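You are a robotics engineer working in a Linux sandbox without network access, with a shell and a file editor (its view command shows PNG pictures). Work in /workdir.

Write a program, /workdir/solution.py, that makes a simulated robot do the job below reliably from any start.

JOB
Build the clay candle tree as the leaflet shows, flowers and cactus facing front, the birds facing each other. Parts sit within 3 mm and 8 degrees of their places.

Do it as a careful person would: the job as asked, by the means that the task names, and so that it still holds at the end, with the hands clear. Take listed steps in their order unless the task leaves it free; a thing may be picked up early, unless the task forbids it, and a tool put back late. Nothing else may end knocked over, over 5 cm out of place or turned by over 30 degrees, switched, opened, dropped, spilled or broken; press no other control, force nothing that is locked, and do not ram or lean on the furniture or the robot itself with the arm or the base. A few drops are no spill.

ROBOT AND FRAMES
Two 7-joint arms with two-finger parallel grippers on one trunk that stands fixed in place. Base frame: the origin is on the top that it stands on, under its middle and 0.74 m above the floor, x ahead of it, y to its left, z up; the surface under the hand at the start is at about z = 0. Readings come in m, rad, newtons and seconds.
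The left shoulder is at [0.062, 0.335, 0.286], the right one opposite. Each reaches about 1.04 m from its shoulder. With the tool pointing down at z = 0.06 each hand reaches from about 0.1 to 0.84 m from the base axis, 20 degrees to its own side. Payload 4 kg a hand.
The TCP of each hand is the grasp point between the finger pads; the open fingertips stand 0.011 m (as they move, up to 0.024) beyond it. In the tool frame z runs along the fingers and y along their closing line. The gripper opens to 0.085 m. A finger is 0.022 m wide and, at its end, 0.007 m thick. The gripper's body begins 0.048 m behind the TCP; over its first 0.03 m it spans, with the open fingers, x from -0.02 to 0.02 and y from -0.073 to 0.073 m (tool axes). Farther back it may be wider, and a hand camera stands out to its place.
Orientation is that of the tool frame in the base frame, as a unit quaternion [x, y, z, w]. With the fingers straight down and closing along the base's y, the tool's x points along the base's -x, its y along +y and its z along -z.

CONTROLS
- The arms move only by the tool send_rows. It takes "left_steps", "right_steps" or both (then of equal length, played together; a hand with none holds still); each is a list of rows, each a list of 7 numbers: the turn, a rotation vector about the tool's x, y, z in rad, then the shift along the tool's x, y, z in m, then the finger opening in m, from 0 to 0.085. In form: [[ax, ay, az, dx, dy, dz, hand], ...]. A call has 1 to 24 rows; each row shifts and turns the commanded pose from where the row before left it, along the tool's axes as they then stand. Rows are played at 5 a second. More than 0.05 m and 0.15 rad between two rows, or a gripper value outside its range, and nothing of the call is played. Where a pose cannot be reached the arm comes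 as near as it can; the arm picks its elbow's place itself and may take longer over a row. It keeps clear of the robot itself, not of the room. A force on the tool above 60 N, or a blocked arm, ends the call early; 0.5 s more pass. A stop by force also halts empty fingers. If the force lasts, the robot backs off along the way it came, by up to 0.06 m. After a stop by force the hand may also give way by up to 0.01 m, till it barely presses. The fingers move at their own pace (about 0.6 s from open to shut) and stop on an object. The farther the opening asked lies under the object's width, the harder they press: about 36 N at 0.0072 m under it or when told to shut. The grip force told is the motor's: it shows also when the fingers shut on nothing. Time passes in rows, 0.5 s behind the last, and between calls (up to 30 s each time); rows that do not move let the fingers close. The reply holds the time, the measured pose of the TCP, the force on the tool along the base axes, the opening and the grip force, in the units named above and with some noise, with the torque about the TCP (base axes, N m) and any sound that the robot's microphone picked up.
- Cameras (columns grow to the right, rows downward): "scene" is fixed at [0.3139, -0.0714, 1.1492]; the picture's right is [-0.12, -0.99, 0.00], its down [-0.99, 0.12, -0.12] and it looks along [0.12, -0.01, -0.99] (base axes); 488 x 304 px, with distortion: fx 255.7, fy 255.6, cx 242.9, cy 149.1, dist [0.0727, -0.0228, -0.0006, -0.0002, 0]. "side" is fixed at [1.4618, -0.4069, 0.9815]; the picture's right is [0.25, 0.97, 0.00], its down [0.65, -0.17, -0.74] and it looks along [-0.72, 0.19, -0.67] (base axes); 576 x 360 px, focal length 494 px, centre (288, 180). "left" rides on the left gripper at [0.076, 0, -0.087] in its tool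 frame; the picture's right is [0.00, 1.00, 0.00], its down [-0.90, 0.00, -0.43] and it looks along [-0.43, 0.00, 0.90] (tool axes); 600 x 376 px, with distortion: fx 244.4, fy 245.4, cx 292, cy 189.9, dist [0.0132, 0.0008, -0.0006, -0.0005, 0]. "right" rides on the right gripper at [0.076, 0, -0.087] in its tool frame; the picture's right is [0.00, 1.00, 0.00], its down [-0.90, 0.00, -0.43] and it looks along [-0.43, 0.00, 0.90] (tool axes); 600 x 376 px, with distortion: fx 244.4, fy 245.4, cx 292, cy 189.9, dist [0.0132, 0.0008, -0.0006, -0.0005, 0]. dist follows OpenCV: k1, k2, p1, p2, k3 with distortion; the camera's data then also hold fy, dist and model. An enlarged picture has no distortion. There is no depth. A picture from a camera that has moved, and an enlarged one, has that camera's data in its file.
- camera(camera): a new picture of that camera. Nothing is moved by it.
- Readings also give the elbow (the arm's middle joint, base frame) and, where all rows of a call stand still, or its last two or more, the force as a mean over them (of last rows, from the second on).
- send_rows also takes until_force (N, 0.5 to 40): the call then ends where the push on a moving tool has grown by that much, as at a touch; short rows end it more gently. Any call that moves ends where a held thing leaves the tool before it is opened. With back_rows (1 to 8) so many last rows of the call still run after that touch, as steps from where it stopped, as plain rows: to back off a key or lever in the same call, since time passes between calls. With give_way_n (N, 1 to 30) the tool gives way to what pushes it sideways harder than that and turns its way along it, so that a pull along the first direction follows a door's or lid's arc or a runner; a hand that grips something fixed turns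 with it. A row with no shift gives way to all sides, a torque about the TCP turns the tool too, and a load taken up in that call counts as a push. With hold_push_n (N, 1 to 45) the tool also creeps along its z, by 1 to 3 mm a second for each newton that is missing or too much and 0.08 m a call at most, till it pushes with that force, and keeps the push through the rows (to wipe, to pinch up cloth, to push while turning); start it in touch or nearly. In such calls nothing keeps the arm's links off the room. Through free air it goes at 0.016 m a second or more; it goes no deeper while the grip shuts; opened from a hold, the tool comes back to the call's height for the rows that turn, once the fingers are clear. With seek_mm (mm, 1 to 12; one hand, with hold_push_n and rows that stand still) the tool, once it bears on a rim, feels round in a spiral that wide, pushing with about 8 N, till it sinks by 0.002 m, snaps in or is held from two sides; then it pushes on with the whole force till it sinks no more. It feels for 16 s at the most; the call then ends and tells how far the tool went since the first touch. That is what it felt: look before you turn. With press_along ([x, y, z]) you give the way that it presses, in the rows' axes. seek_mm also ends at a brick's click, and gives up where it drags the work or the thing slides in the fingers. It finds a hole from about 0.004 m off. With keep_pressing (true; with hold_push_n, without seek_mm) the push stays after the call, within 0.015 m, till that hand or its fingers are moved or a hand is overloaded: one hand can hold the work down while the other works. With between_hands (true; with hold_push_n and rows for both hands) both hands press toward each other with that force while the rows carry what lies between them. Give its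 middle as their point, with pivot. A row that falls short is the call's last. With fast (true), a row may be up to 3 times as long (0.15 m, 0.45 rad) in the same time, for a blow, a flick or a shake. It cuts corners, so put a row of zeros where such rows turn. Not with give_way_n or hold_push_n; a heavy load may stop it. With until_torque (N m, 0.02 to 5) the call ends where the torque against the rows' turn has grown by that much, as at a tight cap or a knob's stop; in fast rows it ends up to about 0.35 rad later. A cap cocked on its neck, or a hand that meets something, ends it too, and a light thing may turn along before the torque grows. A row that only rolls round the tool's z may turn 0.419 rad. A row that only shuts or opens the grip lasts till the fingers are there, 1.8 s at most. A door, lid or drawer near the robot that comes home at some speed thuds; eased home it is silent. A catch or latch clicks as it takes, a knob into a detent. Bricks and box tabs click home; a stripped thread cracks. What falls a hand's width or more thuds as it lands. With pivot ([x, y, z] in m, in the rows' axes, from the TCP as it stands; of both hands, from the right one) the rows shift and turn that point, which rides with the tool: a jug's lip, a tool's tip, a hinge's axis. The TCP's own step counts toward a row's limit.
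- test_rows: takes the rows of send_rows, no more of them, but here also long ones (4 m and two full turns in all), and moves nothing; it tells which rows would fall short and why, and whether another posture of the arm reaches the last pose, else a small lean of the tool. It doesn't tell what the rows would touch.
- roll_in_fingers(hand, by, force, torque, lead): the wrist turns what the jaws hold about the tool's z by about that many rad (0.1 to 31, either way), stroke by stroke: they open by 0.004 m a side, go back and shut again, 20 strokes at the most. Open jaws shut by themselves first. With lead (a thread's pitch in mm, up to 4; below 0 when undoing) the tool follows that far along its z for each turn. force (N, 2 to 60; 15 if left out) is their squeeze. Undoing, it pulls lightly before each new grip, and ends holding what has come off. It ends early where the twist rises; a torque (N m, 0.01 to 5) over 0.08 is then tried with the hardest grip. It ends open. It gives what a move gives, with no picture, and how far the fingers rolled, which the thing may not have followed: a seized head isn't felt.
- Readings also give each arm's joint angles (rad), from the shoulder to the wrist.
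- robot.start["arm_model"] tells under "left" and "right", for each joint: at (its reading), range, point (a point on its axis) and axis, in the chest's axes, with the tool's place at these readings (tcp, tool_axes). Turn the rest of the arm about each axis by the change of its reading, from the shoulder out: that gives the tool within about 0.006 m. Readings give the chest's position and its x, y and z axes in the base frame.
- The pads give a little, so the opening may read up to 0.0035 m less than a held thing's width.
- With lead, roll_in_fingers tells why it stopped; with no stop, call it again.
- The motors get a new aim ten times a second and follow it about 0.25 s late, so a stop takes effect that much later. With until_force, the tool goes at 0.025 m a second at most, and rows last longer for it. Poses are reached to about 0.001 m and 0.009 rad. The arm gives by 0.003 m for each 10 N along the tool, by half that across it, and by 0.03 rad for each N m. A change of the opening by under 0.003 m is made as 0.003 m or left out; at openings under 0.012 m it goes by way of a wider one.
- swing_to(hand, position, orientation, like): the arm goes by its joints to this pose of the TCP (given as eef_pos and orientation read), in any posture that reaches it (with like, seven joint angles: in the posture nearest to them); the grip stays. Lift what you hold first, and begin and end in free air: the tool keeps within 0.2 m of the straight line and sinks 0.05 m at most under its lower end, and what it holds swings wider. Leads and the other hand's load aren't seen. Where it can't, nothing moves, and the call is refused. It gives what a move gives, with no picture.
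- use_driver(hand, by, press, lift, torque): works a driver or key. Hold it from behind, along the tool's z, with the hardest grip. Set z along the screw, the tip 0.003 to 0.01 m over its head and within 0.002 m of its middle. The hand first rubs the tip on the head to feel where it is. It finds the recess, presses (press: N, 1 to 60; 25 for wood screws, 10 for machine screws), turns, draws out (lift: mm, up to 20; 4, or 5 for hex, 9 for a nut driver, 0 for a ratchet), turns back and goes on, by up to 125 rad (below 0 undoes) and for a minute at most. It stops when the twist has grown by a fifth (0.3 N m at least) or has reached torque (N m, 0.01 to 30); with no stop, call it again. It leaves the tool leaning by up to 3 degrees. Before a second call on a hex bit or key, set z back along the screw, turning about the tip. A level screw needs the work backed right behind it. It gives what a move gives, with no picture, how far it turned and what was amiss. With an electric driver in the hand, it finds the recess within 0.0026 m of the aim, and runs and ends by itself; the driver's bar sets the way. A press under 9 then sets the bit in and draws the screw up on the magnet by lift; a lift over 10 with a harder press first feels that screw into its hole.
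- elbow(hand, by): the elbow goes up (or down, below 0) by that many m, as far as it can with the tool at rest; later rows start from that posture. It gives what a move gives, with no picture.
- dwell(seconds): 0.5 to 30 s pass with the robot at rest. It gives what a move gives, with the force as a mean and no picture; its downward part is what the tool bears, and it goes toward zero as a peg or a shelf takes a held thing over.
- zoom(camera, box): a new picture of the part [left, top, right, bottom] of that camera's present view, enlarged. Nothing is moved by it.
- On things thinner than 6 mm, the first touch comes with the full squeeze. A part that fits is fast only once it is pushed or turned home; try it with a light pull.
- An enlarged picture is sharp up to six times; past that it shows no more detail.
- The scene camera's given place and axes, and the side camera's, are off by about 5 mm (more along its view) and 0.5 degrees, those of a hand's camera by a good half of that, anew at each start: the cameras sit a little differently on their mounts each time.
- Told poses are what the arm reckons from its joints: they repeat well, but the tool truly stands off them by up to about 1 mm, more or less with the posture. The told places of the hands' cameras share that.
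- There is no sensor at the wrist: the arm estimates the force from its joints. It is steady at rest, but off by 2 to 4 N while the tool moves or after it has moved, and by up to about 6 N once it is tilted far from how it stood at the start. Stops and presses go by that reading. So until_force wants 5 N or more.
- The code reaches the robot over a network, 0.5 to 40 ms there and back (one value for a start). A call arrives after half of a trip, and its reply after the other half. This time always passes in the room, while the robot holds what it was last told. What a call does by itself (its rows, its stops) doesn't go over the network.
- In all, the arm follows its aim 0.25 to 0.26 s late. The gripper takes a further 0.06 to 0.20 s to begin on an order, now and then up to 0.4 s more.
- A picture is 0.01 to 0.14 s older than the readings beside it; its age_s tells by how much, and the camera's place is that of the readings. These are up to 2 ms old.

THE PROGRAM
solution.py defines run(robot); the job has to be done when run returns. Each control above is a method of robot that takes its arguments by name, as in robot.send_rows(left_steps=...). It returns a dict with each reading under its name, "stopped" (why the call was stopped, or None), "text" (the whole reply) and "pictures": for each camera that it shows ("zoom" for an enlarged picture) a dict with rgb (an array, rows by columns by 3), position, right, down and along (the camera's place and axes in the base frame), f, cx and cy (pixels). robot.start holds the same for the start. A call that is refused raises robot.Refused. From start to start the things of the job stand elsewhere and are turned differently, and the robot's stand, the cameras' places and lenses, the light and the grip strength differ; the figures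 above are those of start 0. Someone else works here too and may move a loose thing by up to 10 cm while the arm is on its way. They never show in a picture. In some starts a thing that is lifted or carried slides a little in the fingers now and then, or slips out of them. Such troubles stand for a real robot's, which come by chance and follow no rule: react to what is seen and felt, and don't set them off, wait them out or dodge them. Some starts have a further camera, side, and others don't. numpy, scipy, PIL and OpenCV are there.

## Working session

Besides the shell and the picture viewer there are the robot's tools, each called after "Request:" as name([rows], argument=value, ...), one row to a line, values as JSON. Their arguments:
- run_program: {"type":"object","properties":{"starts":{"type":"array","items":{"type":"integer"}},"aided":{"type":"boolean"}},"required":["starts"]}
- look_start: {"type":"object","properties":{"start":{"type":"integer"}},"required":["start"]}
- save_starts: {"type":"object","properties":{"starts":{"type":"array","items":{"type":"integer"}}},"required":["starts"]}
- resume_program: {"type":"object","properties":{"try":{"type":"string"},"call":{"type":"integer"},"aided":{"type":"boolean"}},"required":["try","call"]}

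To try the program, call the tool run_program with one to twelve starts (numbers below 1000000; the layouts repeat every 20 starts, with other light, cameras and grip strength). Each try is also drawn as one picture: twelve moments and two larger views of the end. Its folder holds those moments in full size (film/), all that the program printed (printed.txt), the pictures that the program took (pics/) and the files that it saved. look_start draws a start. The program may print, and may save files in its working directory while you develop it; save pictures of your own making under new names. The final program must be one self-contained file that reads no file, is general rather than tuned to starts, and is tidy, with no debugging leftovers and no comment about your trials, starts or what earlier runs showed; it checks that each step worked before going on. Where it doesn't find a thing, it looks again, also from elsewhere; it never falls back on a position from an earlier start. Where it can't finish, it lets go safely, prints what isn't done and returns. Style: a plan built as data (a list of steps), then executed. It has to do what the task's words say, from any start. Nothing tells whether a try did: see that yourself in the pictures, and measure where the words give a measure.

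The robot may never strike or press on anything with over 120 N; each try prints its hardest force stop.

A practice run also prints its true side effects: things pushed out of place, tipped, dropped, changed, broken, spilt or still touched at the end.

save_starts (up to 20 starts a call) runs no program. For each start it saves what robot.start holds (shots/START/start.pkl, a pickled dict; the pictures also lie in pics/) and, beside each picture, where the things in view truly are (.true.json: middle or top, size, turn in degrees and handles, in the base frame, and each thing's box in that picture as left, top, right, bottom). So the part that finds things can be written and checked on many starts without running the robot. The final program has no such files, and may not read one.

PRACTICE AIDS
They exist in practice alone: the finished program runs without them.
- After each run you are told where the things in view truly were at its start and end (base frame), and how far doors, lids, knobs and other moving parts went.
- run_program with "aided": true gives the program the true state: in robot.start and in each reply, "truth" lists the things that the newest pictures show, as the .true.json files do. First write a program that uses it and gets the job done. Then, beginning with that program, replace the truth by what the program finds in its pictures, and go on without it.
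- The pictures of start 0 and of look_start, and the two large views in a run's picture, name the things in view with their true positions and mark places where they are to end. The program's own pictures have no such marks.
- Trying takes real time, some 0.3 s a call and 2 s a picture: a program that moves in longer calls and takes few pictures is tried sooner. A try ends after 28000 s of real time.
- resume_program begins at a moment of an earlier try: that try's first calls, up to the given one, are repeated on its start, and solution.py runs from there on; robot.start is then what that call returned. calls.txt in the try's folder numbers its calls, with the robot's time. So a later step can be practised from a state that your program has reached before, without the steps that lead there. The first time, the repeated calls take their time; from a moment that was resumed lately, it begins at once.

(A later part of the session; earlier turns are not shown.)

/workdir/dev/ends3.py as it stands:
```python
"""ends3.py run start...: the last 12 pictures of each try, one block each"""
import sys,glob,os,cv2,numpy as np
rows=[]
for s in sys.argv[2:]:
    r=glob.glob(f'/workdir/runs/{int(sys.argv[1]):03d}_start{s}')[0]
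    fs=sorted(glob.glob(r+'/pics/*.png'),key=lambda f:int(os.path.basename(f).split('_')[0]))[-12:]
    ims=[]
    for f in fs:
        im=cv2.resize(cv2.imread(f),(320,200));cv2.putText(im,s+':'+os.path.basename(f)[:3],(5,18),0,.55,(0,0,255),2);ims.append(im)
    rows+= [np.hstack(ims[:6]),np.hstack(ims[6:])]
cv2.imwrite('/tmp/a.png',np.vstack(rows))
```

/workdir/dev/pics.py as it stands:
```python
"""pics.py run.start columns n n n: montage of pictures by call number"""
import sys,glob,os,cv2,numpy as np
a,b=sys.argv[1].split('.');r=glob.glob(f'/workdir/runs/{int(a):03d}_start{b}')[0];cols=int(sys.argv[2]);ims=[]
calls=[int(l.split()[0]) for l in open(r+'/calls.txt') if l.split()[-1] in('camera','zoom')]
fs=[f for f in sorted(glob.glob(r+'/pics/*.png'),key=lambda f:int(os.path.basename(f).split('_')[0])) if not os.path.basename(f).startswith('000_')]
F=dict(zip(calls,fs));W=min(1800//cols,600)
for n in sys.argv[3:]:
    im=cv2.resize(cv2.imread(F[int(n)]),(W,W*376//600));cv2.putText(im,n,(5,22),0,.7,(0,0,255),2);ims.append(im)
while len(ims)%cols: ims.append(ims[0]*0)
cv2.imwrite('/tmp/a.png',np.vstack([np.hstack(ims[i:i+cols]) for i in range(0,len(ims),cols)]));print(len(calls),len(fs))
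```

Request:
run_program(starts=[124,125,126,127,128,129,130,131,132,133,134,135])

```text
start 124: the program ran to its end; ended at 729 s after 500 calls; force stops 0; side effects: none; picture: runs/030_start124/film.png
truly, at the start (base frame, m): clay tree foot middle [0.336, -0.274, 0.103], turned 137.0 degrees; long bough middle [0.48, -0.108, 0.028], turned 131.0 degrees; tall bead middle [0.442, -0.197, 0.021], turned 163.0 degrees; short bough middle [0.694, -0.326, 0.025], turned 110.0 degrees; short bead middle [0.211, 0.116, 0.011], turned 112.0 degrees; clay cactus middle [0.287, 0.079, 0.029], turned -101.0 degrees; clay pineapple middle [0.347, 0.096, 0.027], turned -108.0 degrees; clay pineapple middle [0.014, 0.17, 0.027], turned -79.0 degrees; yellow clay flower middle [0.518, -0.299, 0.025], turned 143.0 degrees; yellow clay flower middle [0.152, -0.198, 0.025], turned 137.0 degrees; pink clay flower middle [0.521, -0.387, 0.025], turned 79.0 degrees; pink clay flower middle [0.181, -0.081, 0.025], turned 141.0 degrees; clay bird middle [0.649, -0.424, 0.023], turned 115.0 degrees; clay bird middle [0.172, 0.034, 0.023], turned 120.0 degrees; candle cup middle [0.619, -0.672, 0.018], turned -70.0 degrees; candle cup middle [0.317, -0.09, 0.018], turned 142.0 degrees
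truly, at the end (base frame, m): clay tree foot middle [0.336, -0.274, 0.103], turned 137.0 degrees; long bough middle [0.335, -0.274, 0.104], turned 138.0 degrees; tall bead middle [0.335, -0.274, 0.123], turned 137.0 degrees; short bough middle [0.335, -0.274, 0.169], turned 138.0 degrees; short bead middle [0.335, -0.274, 0.181], turned 48.0 degrees; clay cactus middle [0.376, -0.229, 0.052], turned 138.0 degrees; clay pineapple middle [0.397, -0.271, 0.05], turned -152.0 degrees; clay pineapple middle [0.333, -0.213, 0.05], turned -60.0 degrees; yellow clay flower middle [0.377, -0.312, 0.122], turned 138.0 degrees; yellow clay flower middle [0.294, -0.237, 0.122], turned 136.0 degrees; pink clay flower middle [0.411, -0.343, 0.128], turned 138.0 degrees; pink clay flower middle [0.259, -0.206, 0.128], turned 138.0 degrees; clay bird middle [0.39, -0.325, 0.203], turned 137.0 degrees; clay bird middle [0.28, -0.224, 0.203], turned -42.0 degrees; candle cup middle [0.222, -0.172, 0.138], turned 52.0 degrees; candle cup middle [0.336, -0.274, 0.21], turned 114.0 degrees
the candle tree is built

start 125: the program ran to its end; ended at 965 s after 540 calls; force stops 0; side effects: none; picture: runs/030_start125/film.png
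truly, at the start (base frame, m): clay tree foot middle [0.185, -0.13, 0.103], turned 173.0 degrees; long bough middle [0.407, 0.073, 0.028], turned -31.0 degrees; tall bead middle [0.409, -0.279, 0.021], turned -69.0 degrees; short bough middle [0.674, -0.231, 0.025], turned -44.0 degrees; short bead middle [0.097, -0.002, 0.011], turned 124.0 degrees; clay cactus middle [0.226, 0.212, 0.029], turned 135.0 degrees; clay pineapple middle [-0.016, 0.25, 0.027], turned 113.0 degrees; clay pineapple middle [0.223, 0.301, 0.027], turned -110.0 degrees; yellow clay flower middle [0.499, -0.187, 0.025], turned 135.0 degrees; yellow clay flower middle [0.11, 0.088, 0.025], turned 135.0 degrees; pink clay flower middle [0.442, -0.244, 0.025], turned 135.0 degrees; pink clay flower middle [0.166, 0.145, 0.025], turned 135.0 degrees; clay bird middle [0.55, -0.26, 0.023], turned 1.0 degrees; clay bird middle [0.114, 0.197, 0.023], turned 135.0 degrees; candle cup middle [0.678, -0.347, 0.018], turned -80.0 degrees; candle cup middle [0.267, 0.253, 0.018], turned -94.0 degrees
truly, at the end (base frame, m): clay tree foot middle [0.095, -0.154, 0.103], turned 171.0 degrees; long bough middle [0.096, -0.154, 0.104], turned -9.0 degrees; tall bead middle [0.095, -0.154, 0.123], turned -100.0 degrees; short bough middle [0.095, -0.154, 0.169], turned -9.0 degrees; short bead middle [0.095, -0.154, 0.181], turned 171.0 degrees; clay cactus middle [0.105, -0.094, 0.052], turned 172.0 degrees; clay pineapple middle [0.144, -0.118, 0.05], turned -76.0 degrees; clay pineapple middle [0.059, -0.105, 0.05], turned -44.0 degrees; yellow clay flower middle [0.04, -0.145, 0.122], turned 171.0 degrees; pink clay flower middle [-0.005, -0.138, 0.128], turned -9.0 degrees; pink clay flower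 middle [0.197, -0.17, 0.128], turned 171.0 degrees; clay bird middle [0.021, -0.142, 0.203], turned -9.0 degrees; clay bird middle [0.169, -0.165, 0.203], turned 171.0 degrees; candle cup middle [-0.054, -0.13, 0.138], turned 47.0 degrees; candle cup middle [0.246, -0.177, 0.138], turned -88.0 degrees; candle cup middle [0.095, -0.154, 0.21], turned 97.0 degrees
setback: the foot could not be measured
the candle tree is built

start 126: the program ran to its end; ended at 858 s after 521 calls; force stops 0; side effects: none; picture: runs/030_start126/film.png
truly, at the start (base frame, m): clay tree foot middle [0.3, -0.102, 0.103], turned 39.0 degrees; long bough middle [0.49, 0.018, 0.028], turned 131.0 degrees; tall bead middle [0.393, -0.267, 0.021], turned -64.0 degrees; short bough middle [0.727, -0.302, 0.025], turned 131.0 degrees; short bead middle [0.054, 0.216, 0.011], turned 179.0 degrees; clay cactus middle [0.131, 0.114, 0.029], turned 168.0 degrees; clay pineapple middle [0.222, 0.272, 0.027], turned 18.0 degrees; clay pineapple middle [0.121, 0.269, 0.027], turned 152.0 degrees; yellow clay flower middle [0.622, -0.24, 0.025], turned 139.0 degrees; yellow clay flower middle [0.095, -0.07, 0.025], turned 47.0 degrees; pink clay flower middle [0.583, -0.195, 0.025], turned 123.0 degrees; pink clay flower middle [0.19, -0.005, 0.025], turned 118.0 degrees; clay bird middle [0.551, -0.4, 0.023], turned 157.0 degrees; clay bird middle [0.088, 0.053, 0.023], turned 170.0 degrees; candle cup middle [0.457, -0.193, 0.018], turned -29.0 degrees; candle cup middle [0.236, 0.186, 0.018], turned 160.0 degrees
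truly, at the end (base frame, m): clay tree foot middle [0.302, -0.168, 0.103], turned 39.0 degrees; long bough middle [0.302, -0.168, 0.104], turned 39.0 degrees; tall bead middle [0.302, -0.168, 0.123], turned -50.0 degrees; short bough middle [0.302, -0.168, 0.169], turned -141.0 degrees; short bead middle [0.302, -0.169, 0.181], turned 129.0 degrees; clay cactus middle [0.34, -0.216, 0.052], turned -138.0 degrees; clay pineapple middle [0.295, -0.229, 0.05], turned 28.0 degrees; clay pineapple middle [0.363, -0.175, 0.05], turned -157.0 degrees; yellow clay flower middle [0.258, -0.204, 0.122], turned -140.0 degrees; yellow clay flower middle [0.346, -0.133, 0.122], turned 38.0 degrees; pink clay flower middle [0.223, -0.232, 0.128], turned -145.0 degrees; pink clay flower middle [0.381, -0.105, 0.128], turned 39.0 degrees; clay bird middle [0.36, -0.121, 0.203], turned -142.0 degrees; clay bird middle [0.244, -0.216, 0.203], turned 39.0 degrees; candle cup middle [0.302, -0.168, 0.21], turned -20.0 degrees; candle cup middle [0.42, -0.073, 0.138], turned 154.0 degrees
setback: the foot could not be measured
the candle tree is built

start 127: the program ran to its end; ended at 764 s after 509 calls; force stops 0; side effects: none; picture: runs/030_start127/film.png
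truly, at the start (base frame, m): clay tree foot middle [0.343, -0.217, 0.103], turned -41.0 degrees; long bough middle [0.475, -0.062, 0.028], turned 143.0 degrees; tall bead middle [0.199, -0.129, 0.021], turned -144.0 degrees; short bough middle [0.664, -0.251, 0.025], turned 132.0 degrees; short bead middle [0.134, -0.029, 0.011], turned 50.0 degrees; clay cactus middle [0.26, 0.116, 0.029], turned 110.0 degrees; clay pineapple middle [0.057, 0.067, 0.027], turned 60.0 degrees; clay pineapple middle [0.311, 0.072, 0.027], turned 117.0 degrees; yellow clay flower middle [0.538, -0.229, 0.025], turned 160.0 degrees; yellow clay flower middle [0.215, 0.017, 0.025], turned 117.0 degrees; pink clay flower middle [0.555, -0.323, 0.025], turned 102.0 degrees; pink clay flower middle [0.203, -0.042, 0.025], turned 123.0 degrees; clay bird middle [0.545, -0.414, 0.023], turned 155.0 degrees; clay bird middle [0.18, 0.127, 0.023], turned 69.0 degrees; candle cup middle [0.455, -0.351, 0.018], turned -70.0 degrees; candle cup middle [0.275, -0.087, 0.018], turned 67.0 degrees
truly, at the end (base frame, m): clay tree foot middle [0.343, -0.217, 0.103], turned -41.0 degrees; long bough middle [0.343, -0.217, 0.104], turned 140.0 degrees; tall bead middle [0.342, -0.217, 0.123], turned -130.0 degrees; short bough middle [0.343, -0.217, 0.169], turned 139.0 degrees; short bead middle [0.342, -0.217, 0.181], turned 49.0 degrees; clay cactus middle [0.303, -0.263, 0.052], turned -40.0 degrees; clay pineapple middle [0.348, -0.278, 0.05], turned 8.0 degrees; clay pineapple middle [0.282, -0.221, 0.05], turned 168.0 degrees; yellow clay flower middle [0.386, -0.253, 0.122], turned 140.0 degrees; yellow clay flower middle [0.301, -0.18, 0.122], turned 139.0 degrees; pink clay flower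 middle [0.42, -0.283, 0.128], turned 140.0 degrees; pink clay flower middle [0.266, -0.151, 0.128], turned 139.0 degrees; clay bird middle [0.4, -0.265, 0.203], turned 139.0 degrees; clay bird middle [0.286, -0.168, 0.203], turned -41.0 degrees; candle cup middle [0.459, -0.315, 0.138], turned -66.0 degrees; candle cup middle [0.343, -0.217, 0.21], turned 24.0 degrees
the candle tree is built

start 128: the program ran to its end; ended at 793 s after 525 calls; force stops 0; side effects: none; picture: runs/030_start128/film.png
truly, at the start (base frame, m): clay tree foot middle [0.34, -0.11, 0.103], turned 52.0 degrees; long bough middle [0.529, -0.045, 0.028], turned 135.0 degrees; tall bead middle [0.561, -0.437, 0.021], turned -83.0 degrees; short bough middle [0.705, -0.246, 0.025], turned -27.0 degrees; short bead middle [0.192, -0.063, 0.011], turned -43.0 degrees; clay cactus middle [0.359, 0.109, 0.029], turned 136.0 degrees; clay pineapple middle [0.308, 0.141, 0.027], turned -164.0 degrees; clay pineapple middle [0.09, -0.035, 0.027], turned 36.0 degrees; yellow clay flower middle [0.559, -0.154, 0.025], turned 42.0 degrees; yellow clay flower middle [0.204, 0.03, 0.025], turned 169.0 degrees; pink clay flower middle [0.521, -0.219, 0.025], turned 138.0 degrees; pink clay flower middle [0.238, -0.029, 0.025], turned 160.0 degrees; clay bird middle [0.552, -0.293, 0.023], turned 143.0 degrees; clay bird middle [0.151, 0.084, 0.023], turned 140.0 degrees; candle cup middle [0.417, -0.278, 0.018], turned 98.0 degrees; candle cup middle [-0.042, 0.103, 0.018], turned 136.0 degrees
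truly, at the end (base frame, m): clay tree foot middle [0.34, -0.11, 0.103], turned 52.0 degrees; long bough middle [0.34, -0.11, 0.104], turned -128.0 degrees; tall bead middle [0.34, -0.11, 0.123], turned -37.0 degrees; short bough middle [0.34, -0.109, 0.169], turned 52.0 degrees; short bead middle [0.34, -0.109, 0.181], turned -38.0 degrees; clay cactus middle [0.388, -0.147, 0.052], turned -125.0 degrees; clay pineapple middle [0.4, -0.101, 0.05], turned -137.0 degrees; clay pineapple middle [0.348, -0.17, 0.05], turned 60.0 degrees; yellow clay flower middle [0.374, -0.066, 0.122], turned 51.0 degrees; yellow clay flower middle [0.305, -0.154, 0.122], turned 51.0 degrees; pink clay flower middle [0.403, -0.03, 0.128], turned -129.0 degrees; pink clay flower middle [0.277, -0.19, 0.128], turned 54.0 degrees; clay bird middle [0.293, -0.168, 0.203], turned 51.0 degrees; clay bird middle [0.386, -0.05, 0.203], turned -128.0 degrees; candle cup middle [0.245, -0.229, 0.138], turned 150.0 degrees; candle cup middle [0.434, 0.009, 0.138], turned 53.0 degrees
setback: the long bough is not where it was
setback: there is no way to set the bird down
setback: the cup is not where it was
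the candle tree is built

start 129: the program ran to its end; ended at 692 s after 431 calls; force stops 0; side effects: none; picture: runs/030_start129/film.png
truly, at the start (base frame, m): clay tree foot middle [0.396, -0.221, 0.103], turned 51.0 degrees; long bough middle [0.455, -0.091, 0.028], turned 134.0 degrees; tall bead middle [0.312, -0.421, 0.021], turned -28.0 degrees; short bough middle [0.731, -0.4, 0.025], turned 137.0 degrees; short bead middle [0.546, -0.095, 0.011], turned -18.0 degrees; clay cactus middle [0.281, -0.054, 0.029], turned 14.0 degrees; clay pineapple middle [0.199, 0.147, 0.027], turned -5.0 degrees; clay pineapple middle [0.071, -0.111, 0.027], turned 135.0 degrees; yellow clay flower middle [0.53, -0.329, 0.025], turned -167.0 degrees; yellow clay flower middle [0.159, -0.109, 0.025], turned 130.0 degrees; pink clay flower middle [0.529, -0.42, 0.025], turned 149.0 degrees; pink clay flower middle [0.22, 0.013, 0.025], turned -176.0 degrees; clay bird middle [0.627, -0.408, 0.023], turned 161.0 degrees; clay bird middle [0.126, 0.018, 0.023], turned 120.0 degrees; candle cup middle [0.659, -0.259, 0.018], turned 177.0 degrees; candle cup middle [0.265, -0.158, 0.018], turned 22.0 degrees
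truly, at the end (base frame, m): clay tree foot middle [0.396, -0.221, 0.103], turned 51.0 degrees; long bough middle [0.396, -0.221, 0.104], turned 51.0 degrees; tall bead middle [0.396, -0.221, 0.123], turned 52.0 degrees; short bough middle [0.397, -0.221, 0.169], turned -128.0 degrees; short bead middle [0.397, -0.22, 0.181], turned -39.0 degrees; clay cactus middle [0.443, -0.259, 0.052], turned 53.0 degrees; clay pineapple middle [0.457, -0.214, 0.05], turned -75.0 degrees; clay pineapple middle [0.403, -0.281, 0.05], turned 96.0 degrees; yellow clay flower middle [0.432, -0.178, 0.122], turned -129.0 degrees; yellow clay flower middle [0.362, -0.265, 0.122], turned -130.0 degrees; pink clay flower middle [0.332, -0.301, 0.128], turned -128.0 degrees; pink clay flower middle [0.461, -0.141, 0.128], turned -128.0 degrees; clay bird middle [0.35, -0.279, 0.203], turned 51.0 degrees; clay bird middle [0.443, -0.162, 0.203], turned -129.0 degrees; candle cup middle [0.492, -0.103, 0.138], turned -162.0 degrees; candle cup middle [0.396, -0.221, 0.21], turned 59.0 degrees
setback: the cup is not where it was
setback: the cup is not where it was
setback: the cup is not where it was
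setback: the cup is not where it was
setback: the cup is not where it was
setback: the cup is not where it was
setback: the cup is not where it was
setback: the cup is not where it was
setback: the cup is not where it was
not done: right cup, top candle, left candle, right candle

start 130: the program ran to its end; ended at 727 s after 499 calls; force stops 0; side effects: none; picture: runs/030_start130/film.png
truly, at the start (base frame, m): clay tree foot middle [0.342, 0.133, 0.103], turned 139.0 degrees; long bough middle [0.507, 0.026, 0.028], turned 41.0 degrees; tall bead middle [-0.01, -0.106, 0.021], turned -152.0 degrees; short bough middle [0.248, -0.213, 0.025], turned 28.0 degrees; short bead middle [0.238, 0.013, 0.011], turned 161.0 degrees; clay cactus middle [0.463, 0.197, 0.029], turned 51.0 degrees; clay pineapple middle [0.444, 0.282, 0.027], turned -49.0 degrees; clay pineapple middle [0.585, 0.563, 0.027], turned -135.0 degrees; yellow clay flower middle [0.312, -0.094, 0.025], turned 74.0 degrees; yellow clay flower middle [0.596, 0.295, 0.025], turned 137.0 degrees; pink clay flower middle [0.296, -0.032, 0.025], turned 60.0 degrees; pink clay flower middle [0.523, 0.183, 0.025], turned 62.0 degrees; clay bird middle [0.173, -0.154, 0.023], turned 65.0 degrees; clay bird middle [0.671, 0.252, 0.023], turned 70.0 degrees; candle cup middle [0.108, -0.24, 0.018], turned -131.0 degrees; candle cup middle [0.733, 0.326, 0.018], turned -5.0 degrees
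truly, at the end (base frame, m): clay tree foot middle [0.342, 0.133, 0.103], turned 139.0 degrees; long bough middle [0.342, 0.133, 0.104], turned 139.0 degrees; tall bead middle [0.342, 0.133, 0.123], turned -133.0 degrees; short bough middle [0.342, 0.133, 0.169], turned -41.0 degrees; short bead middle [0.342, 0.134, 0.181], turned -131.0 degrees; clay cactus middle [0.382, 0.18, 0.052], turned -44.0 degrees; clay pineapple middle [0.402, 0.138, 0.05], turned -68.0 degrees; clay pineapple middle [0.337, 0.194, 0.05], turned -116.0 degrees; yellow clay flower middle [0.384, 0.097, 0.122], turned 139.0 degrees; yellow clay flower middle [0.299, 0.17, 0.122], turned 139.0 degrees; pink clay flower middle [0.264, 0.2, 0.128], turned 141.0 degrees; pink clay flower middle [0.419, 0.067, 0.128], turned -41.0 degrees; clay bird middle [0.399, 0.084, 0.203], turned 139.0 degrees; clay bird middle [0.285, 0.183, 0.203], turned -41.0 degrees; candle cup middle [0.226, 0.232, 0.138], turned -110.0 degrees; candle cup middle [0.457, 0.035, 0.138], turned -45.0 degrees
the candle tree is built

start 131: the program ran to its end; ended at 768 s after 494 calls; force stops 0; side effects: none; picture: runs/030_start131/film.png
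truly, at the start (base frame, m): clay tree foot middle [0.234, -0.147, 0.103], turned -180.0 degrees; long bough middle [0.416, -0.233, 0.028], turned 80.0 degrees; tall bead middle [0.22, -0.283, 0.021], turned 173.0 degrees; short bough middle [0.431, -0.512, 0.025], turned 93.0 degrees; short bead middle [0.06, -0.111, 0.011], turned -174.0 degrees; clay cactus middle [0.394, 0.001, 0.029], turned 109.0 degrees; clay pineapple middle [0.346, 0.216, 0.027], turned 62.0 degrees; clay pineapple middle [0.375, 0.268, 0.027], turned 120.0 degrees; yellow clay flower middle [0.33, -0.407, 0.025], turned 21.0 degrees; yellow clay flower middle [0.201, -0.025, 0.025], turned 142.0 degrees; pink clay flower middle [0.29, -0.513, 0.025], turned 99.0 degrees; pink clay flower middle [0.284, 0.021, 0.025], turned -14.0 degrees; clay bird middle [0.325, -0.592, 0.023], turned 82.0 degrees; clay bird middle [0.222, 0.041, 0.023], turned 96.0 degrees; candle cup middle [0.193, -0.414, 0.018], turned 162.0 degrees; candle cup middle [0.374, 0.067, 0.018], turned 29.0 degrees
truly, at the end (base frame, m): clay tree foot middle [0.234, -0.147, 0.103], turned -180.0 degrees; long bough middle [0.234, -0.147, 0.104], turned -180.0 degrees; tall bead middle [0.234, -0.147, 0.123], turned 179.0 degrees; short bough middle [0.234, -0.146, 0.169], turned 180.0 degrees; short bead middle [0.234, -0.146, 0.181], turned -180.0 degrees; clay cactus middle [0.233, -0.086, 0.052], turned -180.0 degrees; clay pineapple middle [0.276, -0.103, 0.05], turned 33.0 degrees; clay pineapple middle [0.191, -0.104, 0.05], turned 125.0 degrees; yellow clay flower middle [0.178, -0.148, 0.122], turned 1.0 degrees; yellow clay flower middle [0.29, -0.147, 0.122], turned -179.0 degrees; pink clay flower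 middle [0.132, -0.148, 0.128], turned -180.0 degrees; pink clay flower middle [0.336, -0.146, 0.128], turned 0.0 degrees; clay bird middle [0.309, -0.146, 0.203], turned 180.0 degrees; clay bird middle [0.159, -0.146, 0.203], turned 0.0 degrees; candle cup middle [0.385, -0.146, 0.138], turned 131.0 degrees; candle cup middle [0.234, -0.147, 0.21], turned -1.0 degrees
the candle tree is built

start 132: the program ran to its end; ended at 833 s after 522 calls; force stops 0; side effects: none; picture: runs/030_start132/film.png
truly, at the start (base frame, m): clay tree foot middle [0.261, -0.289, 0.103], turned 156.0 degrees; long bough middle [-0.052, -0.38, 0.028], turned -96.0 degrees; tall bead middle [0.264, -0.018, 0.021], turned -160.0 degrees; short bough middle [-0.016, 0.184, 0.025], turned -108.0 degrees; short bead middle [0.022, -0.617, 0.011], turned -112.0 degrees; clay cactus middle [0.017, -0.506, 0.029], turned -70.0 degrees; clay pineapple middle [-0.003, -0.698, 0.027], turned 62.0 degrees; clay pineapple middle [0.281, -0.551, 0.027], turned -159.0 degrees; yellow clay flower middle [0.022, -0.144, 0.025], turned 141.0 degrees; yellow clay flower middle [0.208, -0.502, 0.025], turned -123.0 degrees; pink clay flower middle [0.136, -0.027, 0.025], turned -117.0 degrees; pink clay flower middle [0.094, -0.407, 0.025], turned -143.0 degrees; clay bird middle [0.121, 0.086, 0.023], turned -89.0 degrees; clay bird middle [0.184, -0.565, 0.023], turned 91.0 degrees; candle cup middle [0.247, 0.198, 0.018], turned -153.0 degrees; candle cup middle [0.044, -0.231, 0.018], turned 164.0 degrees
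truly, at the end (base frame, m): clay tree foot middle [0.261, -0.289, 0.103], turned 156.0 degrees; long bough middle [0.261, -0.289, 0.104], turned -24.0 degrees; tall bead middle [0.261, -0.289, 0.123], turned -112.0 degrees; short bough middle [0.261, -0.289, 0.169], turned 156.0 degrees; short bead middle [0.261, -0.29, 0.181], turned -114.0 degrees; clay cactus middle [0.286, -0.234, 0.052], turned -24.0 degrees; clay pineapple middle [0.24, -0.232, 0.05], turned 144.0 degrees; clay pineapple middle [0.318, -0.268, 0.05], turned -171.0 degrees; yellow clay flower middle [0.211, -0.265, 0.122], turned 155.0 degrees; yellow clay flower middle [0.312, -0.312, 0.122], turned -25.0 degrees; pink clay flower middle [0.168, -0.247, 0.128], turned -26.0 degrees; pink clay flower middle [0.354, -0.331, 0.128], turned -25.0 degrees; clay bird middle [0.192, -0.258, 0.203], turned -24.0 degrees; clay bird middle [0.33, -0.32, 0.203], turned 156.0 degrees; candle cup middle [0.399, -0.352, 0.138], turned 138.0 degrees; candle cup middle [0.262, -0.289, 0.21], turned 169.0 degrees
the candle tree is built

start 133: the program ran to its end; ended at 793 s after 501 calls; force stops 0; side effects: none; picture: runs/030_start133/film.png
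truly, at the start (base frame, m): clay tree foot middle [0.285, -0.171, 0.103], turned -45.0 degrees; long bough middle [0.515, -0.029, 0.028], turned 136.0 degrees; tall bead middle [0.37, -0.052, 0.021], turned 59.0 degrees; short bough middle [0.789, -0.432, 0.025], turned 2.0 degrees; short bead middle [0.524, -0.157, 0.011], turned 87.0 degrees; clay cactus middle [0.243, 0.158, 0.029], turned -106.0 degrees; clay pineapple middle [0.108, -0.031, 0.027], turned 27.0 degrees; clay pineapple middle [0.283, 0.015, 0.027], turned -43.0 degrees; yellow clay flower middle [0.616, -0.226, 0.025], turned 125.0 degrees; yellow clay flower middle [0.205, 0.039, 0.025], turned 157.0 degrees; pink clay flower middle [0.567, -0.242, 0.025], turned 122.0 degrees; pink clay flower middle [0.192, -0.038, 0.025], turned 114.0 degrees; clay bird middle [0.47, -0.344, 0.023], turned 152.0 degrees; clay bird middle [0.159, 0.096, 0.023], turned 134.0 degrees; candle cup middle [0.567, -0.471, 0.018], turned -60.0 degrees; candle cup middle [0.43, -0.238, 0.018], turned -37.0 degrees
truly, at the end (base frame, m): clay tree foot middle [0.285, -0.171, 0.103], turned -45.0 degrees; long bough middle [0.285, -0.17, 0.104], turned 135.0 degrees; tall bead middle [0.285, -0.171, 0.123], turned 45.0 degrees; short bough middle [0.285, -0.171, 0.169], turned 135.0 degrees; short bead middle [0.285, -0.17, 0.181], turned 135.0 degrees; clay cactus middle [0.242, -0.214, 0.052], turned 133.0 degrees; clay pineapple middle [0.224, -0.17, 0.05], turned 100.0 degrees; clay pineapple middle [0.285, -0.232, 0.05], turned -128.0 degrees; yellow clay flower middle [0.325, -0.21, 0.122], turned 134.0 degrees; yellow clay flower middle [0.246, -0.13, 0.122], turned 135.0 degrees; pink clay flower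 middle [0.357, -0.242, 0.128], turned 134.0 degrees; pink clay flower middle [0.213, -0.098, 0.128], turned 138.0 degrees; clay bird middle [0.338, -0.225, 0.203], turned 134.0 degrees; clay bird middle [0.232, -0.117, 0.203], turned -46.0 degrees; candle cup middle [0.392, -0.278, 0.138], turned -16.0 degrees; candle cup middle [0.285, -0.171, 0.21], turned -8.0 degrees
setback: the part slipped out
the candle tree is built

start 134: the program ran to its end; ended at 994 s after 614 calls; force stops 0; side effects: none; picture: runs/030_start134/film.png
truly, at the start (base frame, m): clay tree foot middle [0.333, -0.139, 0.103], turned -50.0 degrees; long bough middle [0.431, 0.041, 0.028], turned 138.0 degrees; tall bead middle [0.463, -0.347, 0.021], turned 100.0 degrees; short bough middle [0.656, -0.317, 0.025], turned -132.0 degrees; short bead middle [0.096, -0.003, 0.011], turned -5.0 degrees; clay cactus middle [0.193, 0.05, 0.029], turned -161.0 degrees; clay pineapple middle [0.23, 0.124, 0.027], turned 34.0 degrees; clay pineapple middle [-0.114, 0.269, 0.027], turned -36.0 degrees; yellow clay flower middle [0.458, -0.193, 0.025], turned -17.0 degrees; yellow clay flower middle [0.275, 0.087, 0.025], turned 156.0 degrees; pink clay flower middle [0.425, -0.286, 0.025], turned 143.0 degrees; pink clay flower middle [0.103, 0.111, 0.025], turned 151.0 degrees; clay bird middle [0.606, -0.226, 0.023], turned 147.0 degrees; clay bird middle [0.075, 0.189, 0.023], turned -97.0 degrees; candle cup middle [0.129, -0.205, 0.018], turned 48.0 degrees; candle cup middle [-0.083, 0.073, 0.018], turned 0.0 degrees
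truly, at the end (base frame, m): clay tree foot middle [0.333, -0.139, 0.103], turned -50.0 degrees; long bough middle [0.333, -0.139, 0.104], turned 129.0 degrees; tall bead middle [0.333, -0.139, 0.123], turned 129.0 degrees; short bough middle [0.333, -0.139, 0.169], turned -50.0 degrees; short bead middle [0.333, -0.139, 0.181], turned 39.0 degrees; clay cactus middle [0.286, -0.178, 0.052], turned 132.0 degrees; clay pineapple middle [0.272, -0.133, 0.05], turned 105.0 degrees; clay pineapple middle [0.327, -0.2, 0.05], turned 138.0 degrees; yellow clay flower middle [0.368, -0.182, 0.122], turned -51.0 degrees; yellow clay flower middle [0.298, -0.096, 0.122], turned 128.0 degrees; pink clay flower middle [0.398, -0.217, 0.128], turned 130.0 degrees; pink clay flower middle [0.268, -0.059, 0.128], turned 129.0 degrees; clay bird middle [0.381, -0.196, 0.203], turned 130.0 degrees; clay bird middle [0.285, -0.081, 0.203], turned -51.0 degrees; candle cup middle [0.429, -0.256, 0.138], turned 40.0 degrees; candle cup middle [0.236, -0.022, 0.138], turned -66.0 degrees
setback: the part slipped out
the candle tree is built

start 135: the program ran to its end; ended at 737 s after 491 calls; force stops 0; side effects: none; picture: runs/030_start135/film.png
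truly, at the start (base frame, m): clay tree foot middle [0.217, -0.137, 0.103], turned 35.0 degrees; long bough middle [0.401, -0.001, 0.028], turned -35.0 degrees; tall bead middle [0.706, -0.365, 0.021], turned -25.0 degrees; short bough middle [0.354, -0.328, 0.025], turned -40.0 degrees; short bead middle [0.276, 0.0, 0.011], turned 21.0 degrees; clay cactus middle [0.168, 0.135, 0.029], turned 157.0 degrees; clay pineapple middle [0.162, 0.298, 0.027], turned -19.0 degrees; clay pineapple middle [0.186, 0.195, 0.027], turned -38.0 degrees; yellow clay flower middle [0.532, -0.159, 0.025], turned 116.0 degrees; yellow clay flower middle [0.105, -0.033, 0.025], turned 20.0 degrees; pink clay flower middle [0.469, -0.186, 0.025], turned 166.0 degrees; pink clay flower middle [0.185, 0.06, 0.025], turned -106.0 degrees; clay bird middle [0.501, -0.368, 0.023], turned 149.0 degrees; clay bird middle [0.061, 0.109, 0.023], turned 98.0 degrees; candle cup middle [0.649, -0.324, 0.018], turned -137.0 degrees; candle cup middle [0.039, -0.105, 0.018], turned -3.0 degrees
truly, at the end (base frame, m): clay tree foot middle [0.217, -0.137, 0.103], turned 35.0 degrees; long bough middle [0.217, -0.137, 0.104], turned 35.0 degrees; tall bead middle [0.217, -0.137, 0.123], turned -55.0 degrees; short bough middle [0.217, -0.136, 0.169], turned 35.0 degrees; short bead middle [0.217, -0.137, 0.181], turned 35.0 degrees; clay cactus middle [0.252, -0.187, 0.052], turned -144.0 degrees; clay pineapple middle [0.277, -0.147, 0.05], turned 31.0 degrees; clay pineapple middle [0.206, -0.197, 0.05], turned -33.0 degrees; yellow clay flower middle [0.263, -0.105, 0.122], turned 35.0 degrees; yellow clay flower middle [0.171, -0.169, 0.122], turned 36.0 degrees; pink clay flower middle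 [0.301, -0.078, 0.128], turned -145.0 degrees; pink clay flower middle [0.134, -0.196, 0.128], turned -145.0 degrees; clay bird middle [0.278, -0.093, 0.203], turned -145.0 degrees; clay bird middle [0.155, -0.179, 0.203], turned 36.0 degrees; candle cup middle [0.341, -0.05, 0.138], turned -102.0 degrees; candle cup middle [0.217, -0.137, 0.21], turned -43.0 degrees
the candle tree is built
```

```bash
cd /workdir && tail -90 runs/030_start129/calls.txt | awk '{printf "%s ",$0; if (NR%5==0) print ""}'; ./py dev/ends3.py 30 129
```

```text
342 541.2 s zoom 343 545.5 s swing_to 344 548.0 s swing_to 345 548.9 s send_rows 346 548.9 s camera 
347 549.2 s zoom 348 550.3 s send_rows 349 553.2 s send_rows 350 554.4 s send_rows 351 554.4 s zoom 
352 555.8 s send_rows 353 559.1 s swing_to 354 560.8 s swing_to 355 560.8 s zoom 356 561.4 s zoom 
357 562.6 s send_rows 358 562.7 s zoom 359 563.2 s zoom 360 564.2 s send_rows 361 566.8 s send_rows 
362 566.8 s zoom 363 568.2 s send_rows 364 569.4 s send_rows 365 569.4 s zoom 366 573.9 s swing_to 
367 577.3 s swing_to 368 578.2 s send_rows 369 578.3 s camera 370 578.4 s zoom 371 579.5 s send_rows 
372 582.2 s send_rows 373 583.2 s send_rows 374 583.2 s zoom 375 584.6 s send_rows 376 586.9 s swing_to 
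377 586.9 s zoom 378 587.5 s zoom 379 588.8 s send_rows 380 588.8 s zoom 381 589.4 s zoom 
382 590.4 s send_rows 383 592.9 s send_rows 384 593.0 s zoom 385 593.3 s zoom 386 594.6 s send_rows 
387 595.7 s send_rows 388 596.9 s send_rows 389 596.9 s zoom 390 601.7 s swing_to 391 601.7 s camera 
392 601.9 s zoom 393 604.8 s swing_to 394 604.8 s camera 395 607.2 s swing_to 396 608.2 s swing_to 
397 608.2 s camera 398 608.5 s zoom 399 610.9 s swing_to 400 610.9 s camera 401 614.4 s swing_to 
402 614.5 s camera 403 614.7 s zoom 404 629.0 s swing_to 405 629.0 s camera 406 632.9 s swing_to 
407 632.9 s camera 408 633.1 s zoom 409 635.3 s swing_to 410 635.3 s camera 411 639.2 s swing_to 
412 639.3 s camera 413 639.4 s zoom 414 653.7 s swing_to 415 653.7 s camera 416 657.3 s swing_to 
417 657.4 s camera 418 657.6 s zoom 419 660.0 s swing_to 420 660.0 s camera 421 664.0 s swing_to 
422 664.0 s camera 423 664.2 s zoom 424 677.7 s swing_to 425 677.7 s camera 426 683.9 s swing_to 
427 683.9 s camera 428 684.2 s zoom 429 688.6 s swing_to 430 688.7 s camera 431 691.8 s swing_to 
```

View /tmp/a.png

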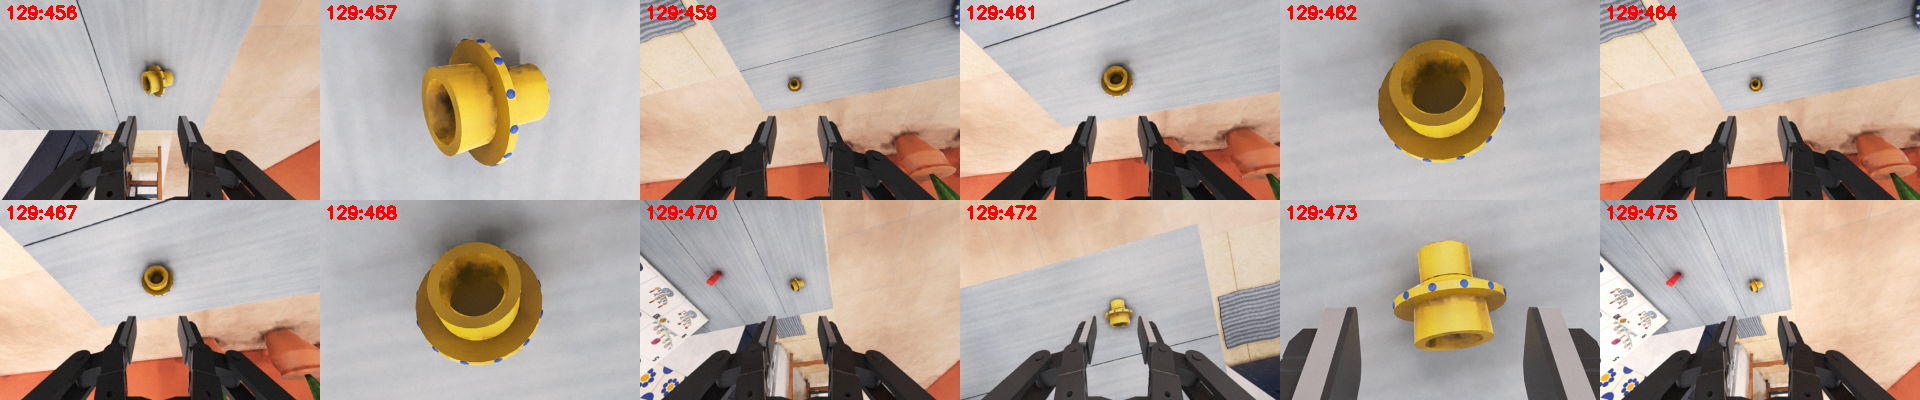

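```bash
cd /workdir && ls runs/030_start129/film; ls runs/030_start129/pics | head -50 | tr '\n' ' '; cat runs/030_start129/pics/473_zoom.json | head -c 600; ./py - <<'E'
import cv2,glob,numpy as np
fs=sorted(glob.glob('/workdir/runs/030_start129/film/*.png'))
ims=[cv2.imread(f) for f in fs];print(ims[0].shape)
ims=[cv2.resize(i,(480,300)) for i in ims]
for i,f in zip(ims,fs): cv2.putText(i,f.split('/')[-1],(5,20),0,.6,(0,0,255),2)
cv2.imwrite('/tmp/a.png',np.vstack([np.hstack(ims[i:i+4]) for i in range(0,12,4)]))
E
```

```text
00_0s.png
01_31s.png
02_65s.png
03_90s.png
04_120s.png
05_165s.png
06_225s.png
07_279s.png
08_349s.png
09_435s.png
10_567s.png
11_692s.png
000_left.json 000_left.png 000_right.json 000_right.png 000_scene.json 000_scene.png 000_side.json 000_side.png 003_right.json 003_right.png 004_zoom.json 004_zoom.png 005_zoom.json 005_zoom.png 006_zoom.json 006_zoom.png 007_scene.json 007_scene.png 009_left.json 009_left.png 010_zoom.json 010_zoom.png 011_zoom.json 011_zoom.png 012_zoom.json 012_zoom.png 016_left.json 016_left.png 017_zoom.json 017_zoom.png 018_zoom.json 018_zoom.png 019_zoom.json 019_zoom.png 020_zoom.json 020_zoom.png 021_zoom.json 021_zoom.png 024_left.json 024_left.png 025_zoom.json 025_zoom.png 026_zoom.json 026_zoom.png 027_zoom.json 027_zoom.png 031_right.json 031_right.png 032_zoom.json 032_zoom.png {"position": [0.8367, -0.4432, 0.2145], "right": [0.5002, -0.8658, 0.0009], "down": [-0.862, -0.4979, 0.0951], "along": [-0.0818, -0.0483, -0.9955], "f": 979.0, "cx": 293.4, "cy": 90.1, "age_s": 0.085}(400, 640, 3)
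```

View /tmp/a.png

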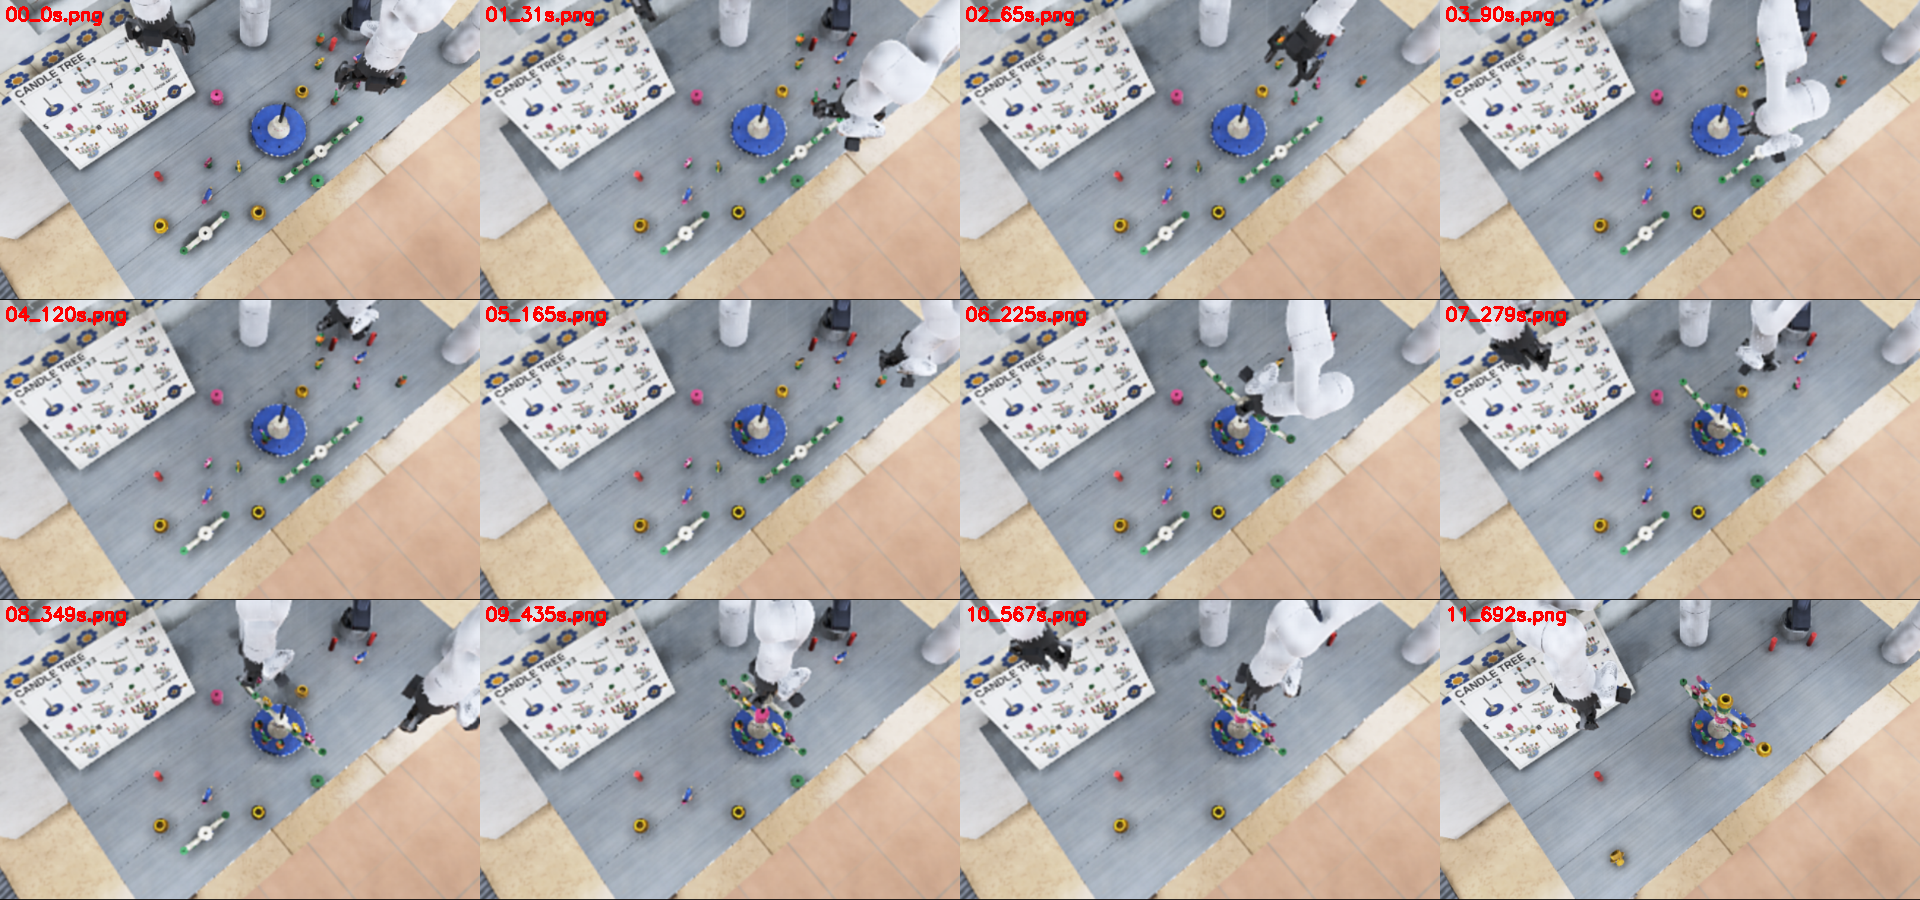

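```bash
cd /workdir && ./py dev/pics.py 30.129 3 369 391 392 394 397 398
```

```text
194 194
```

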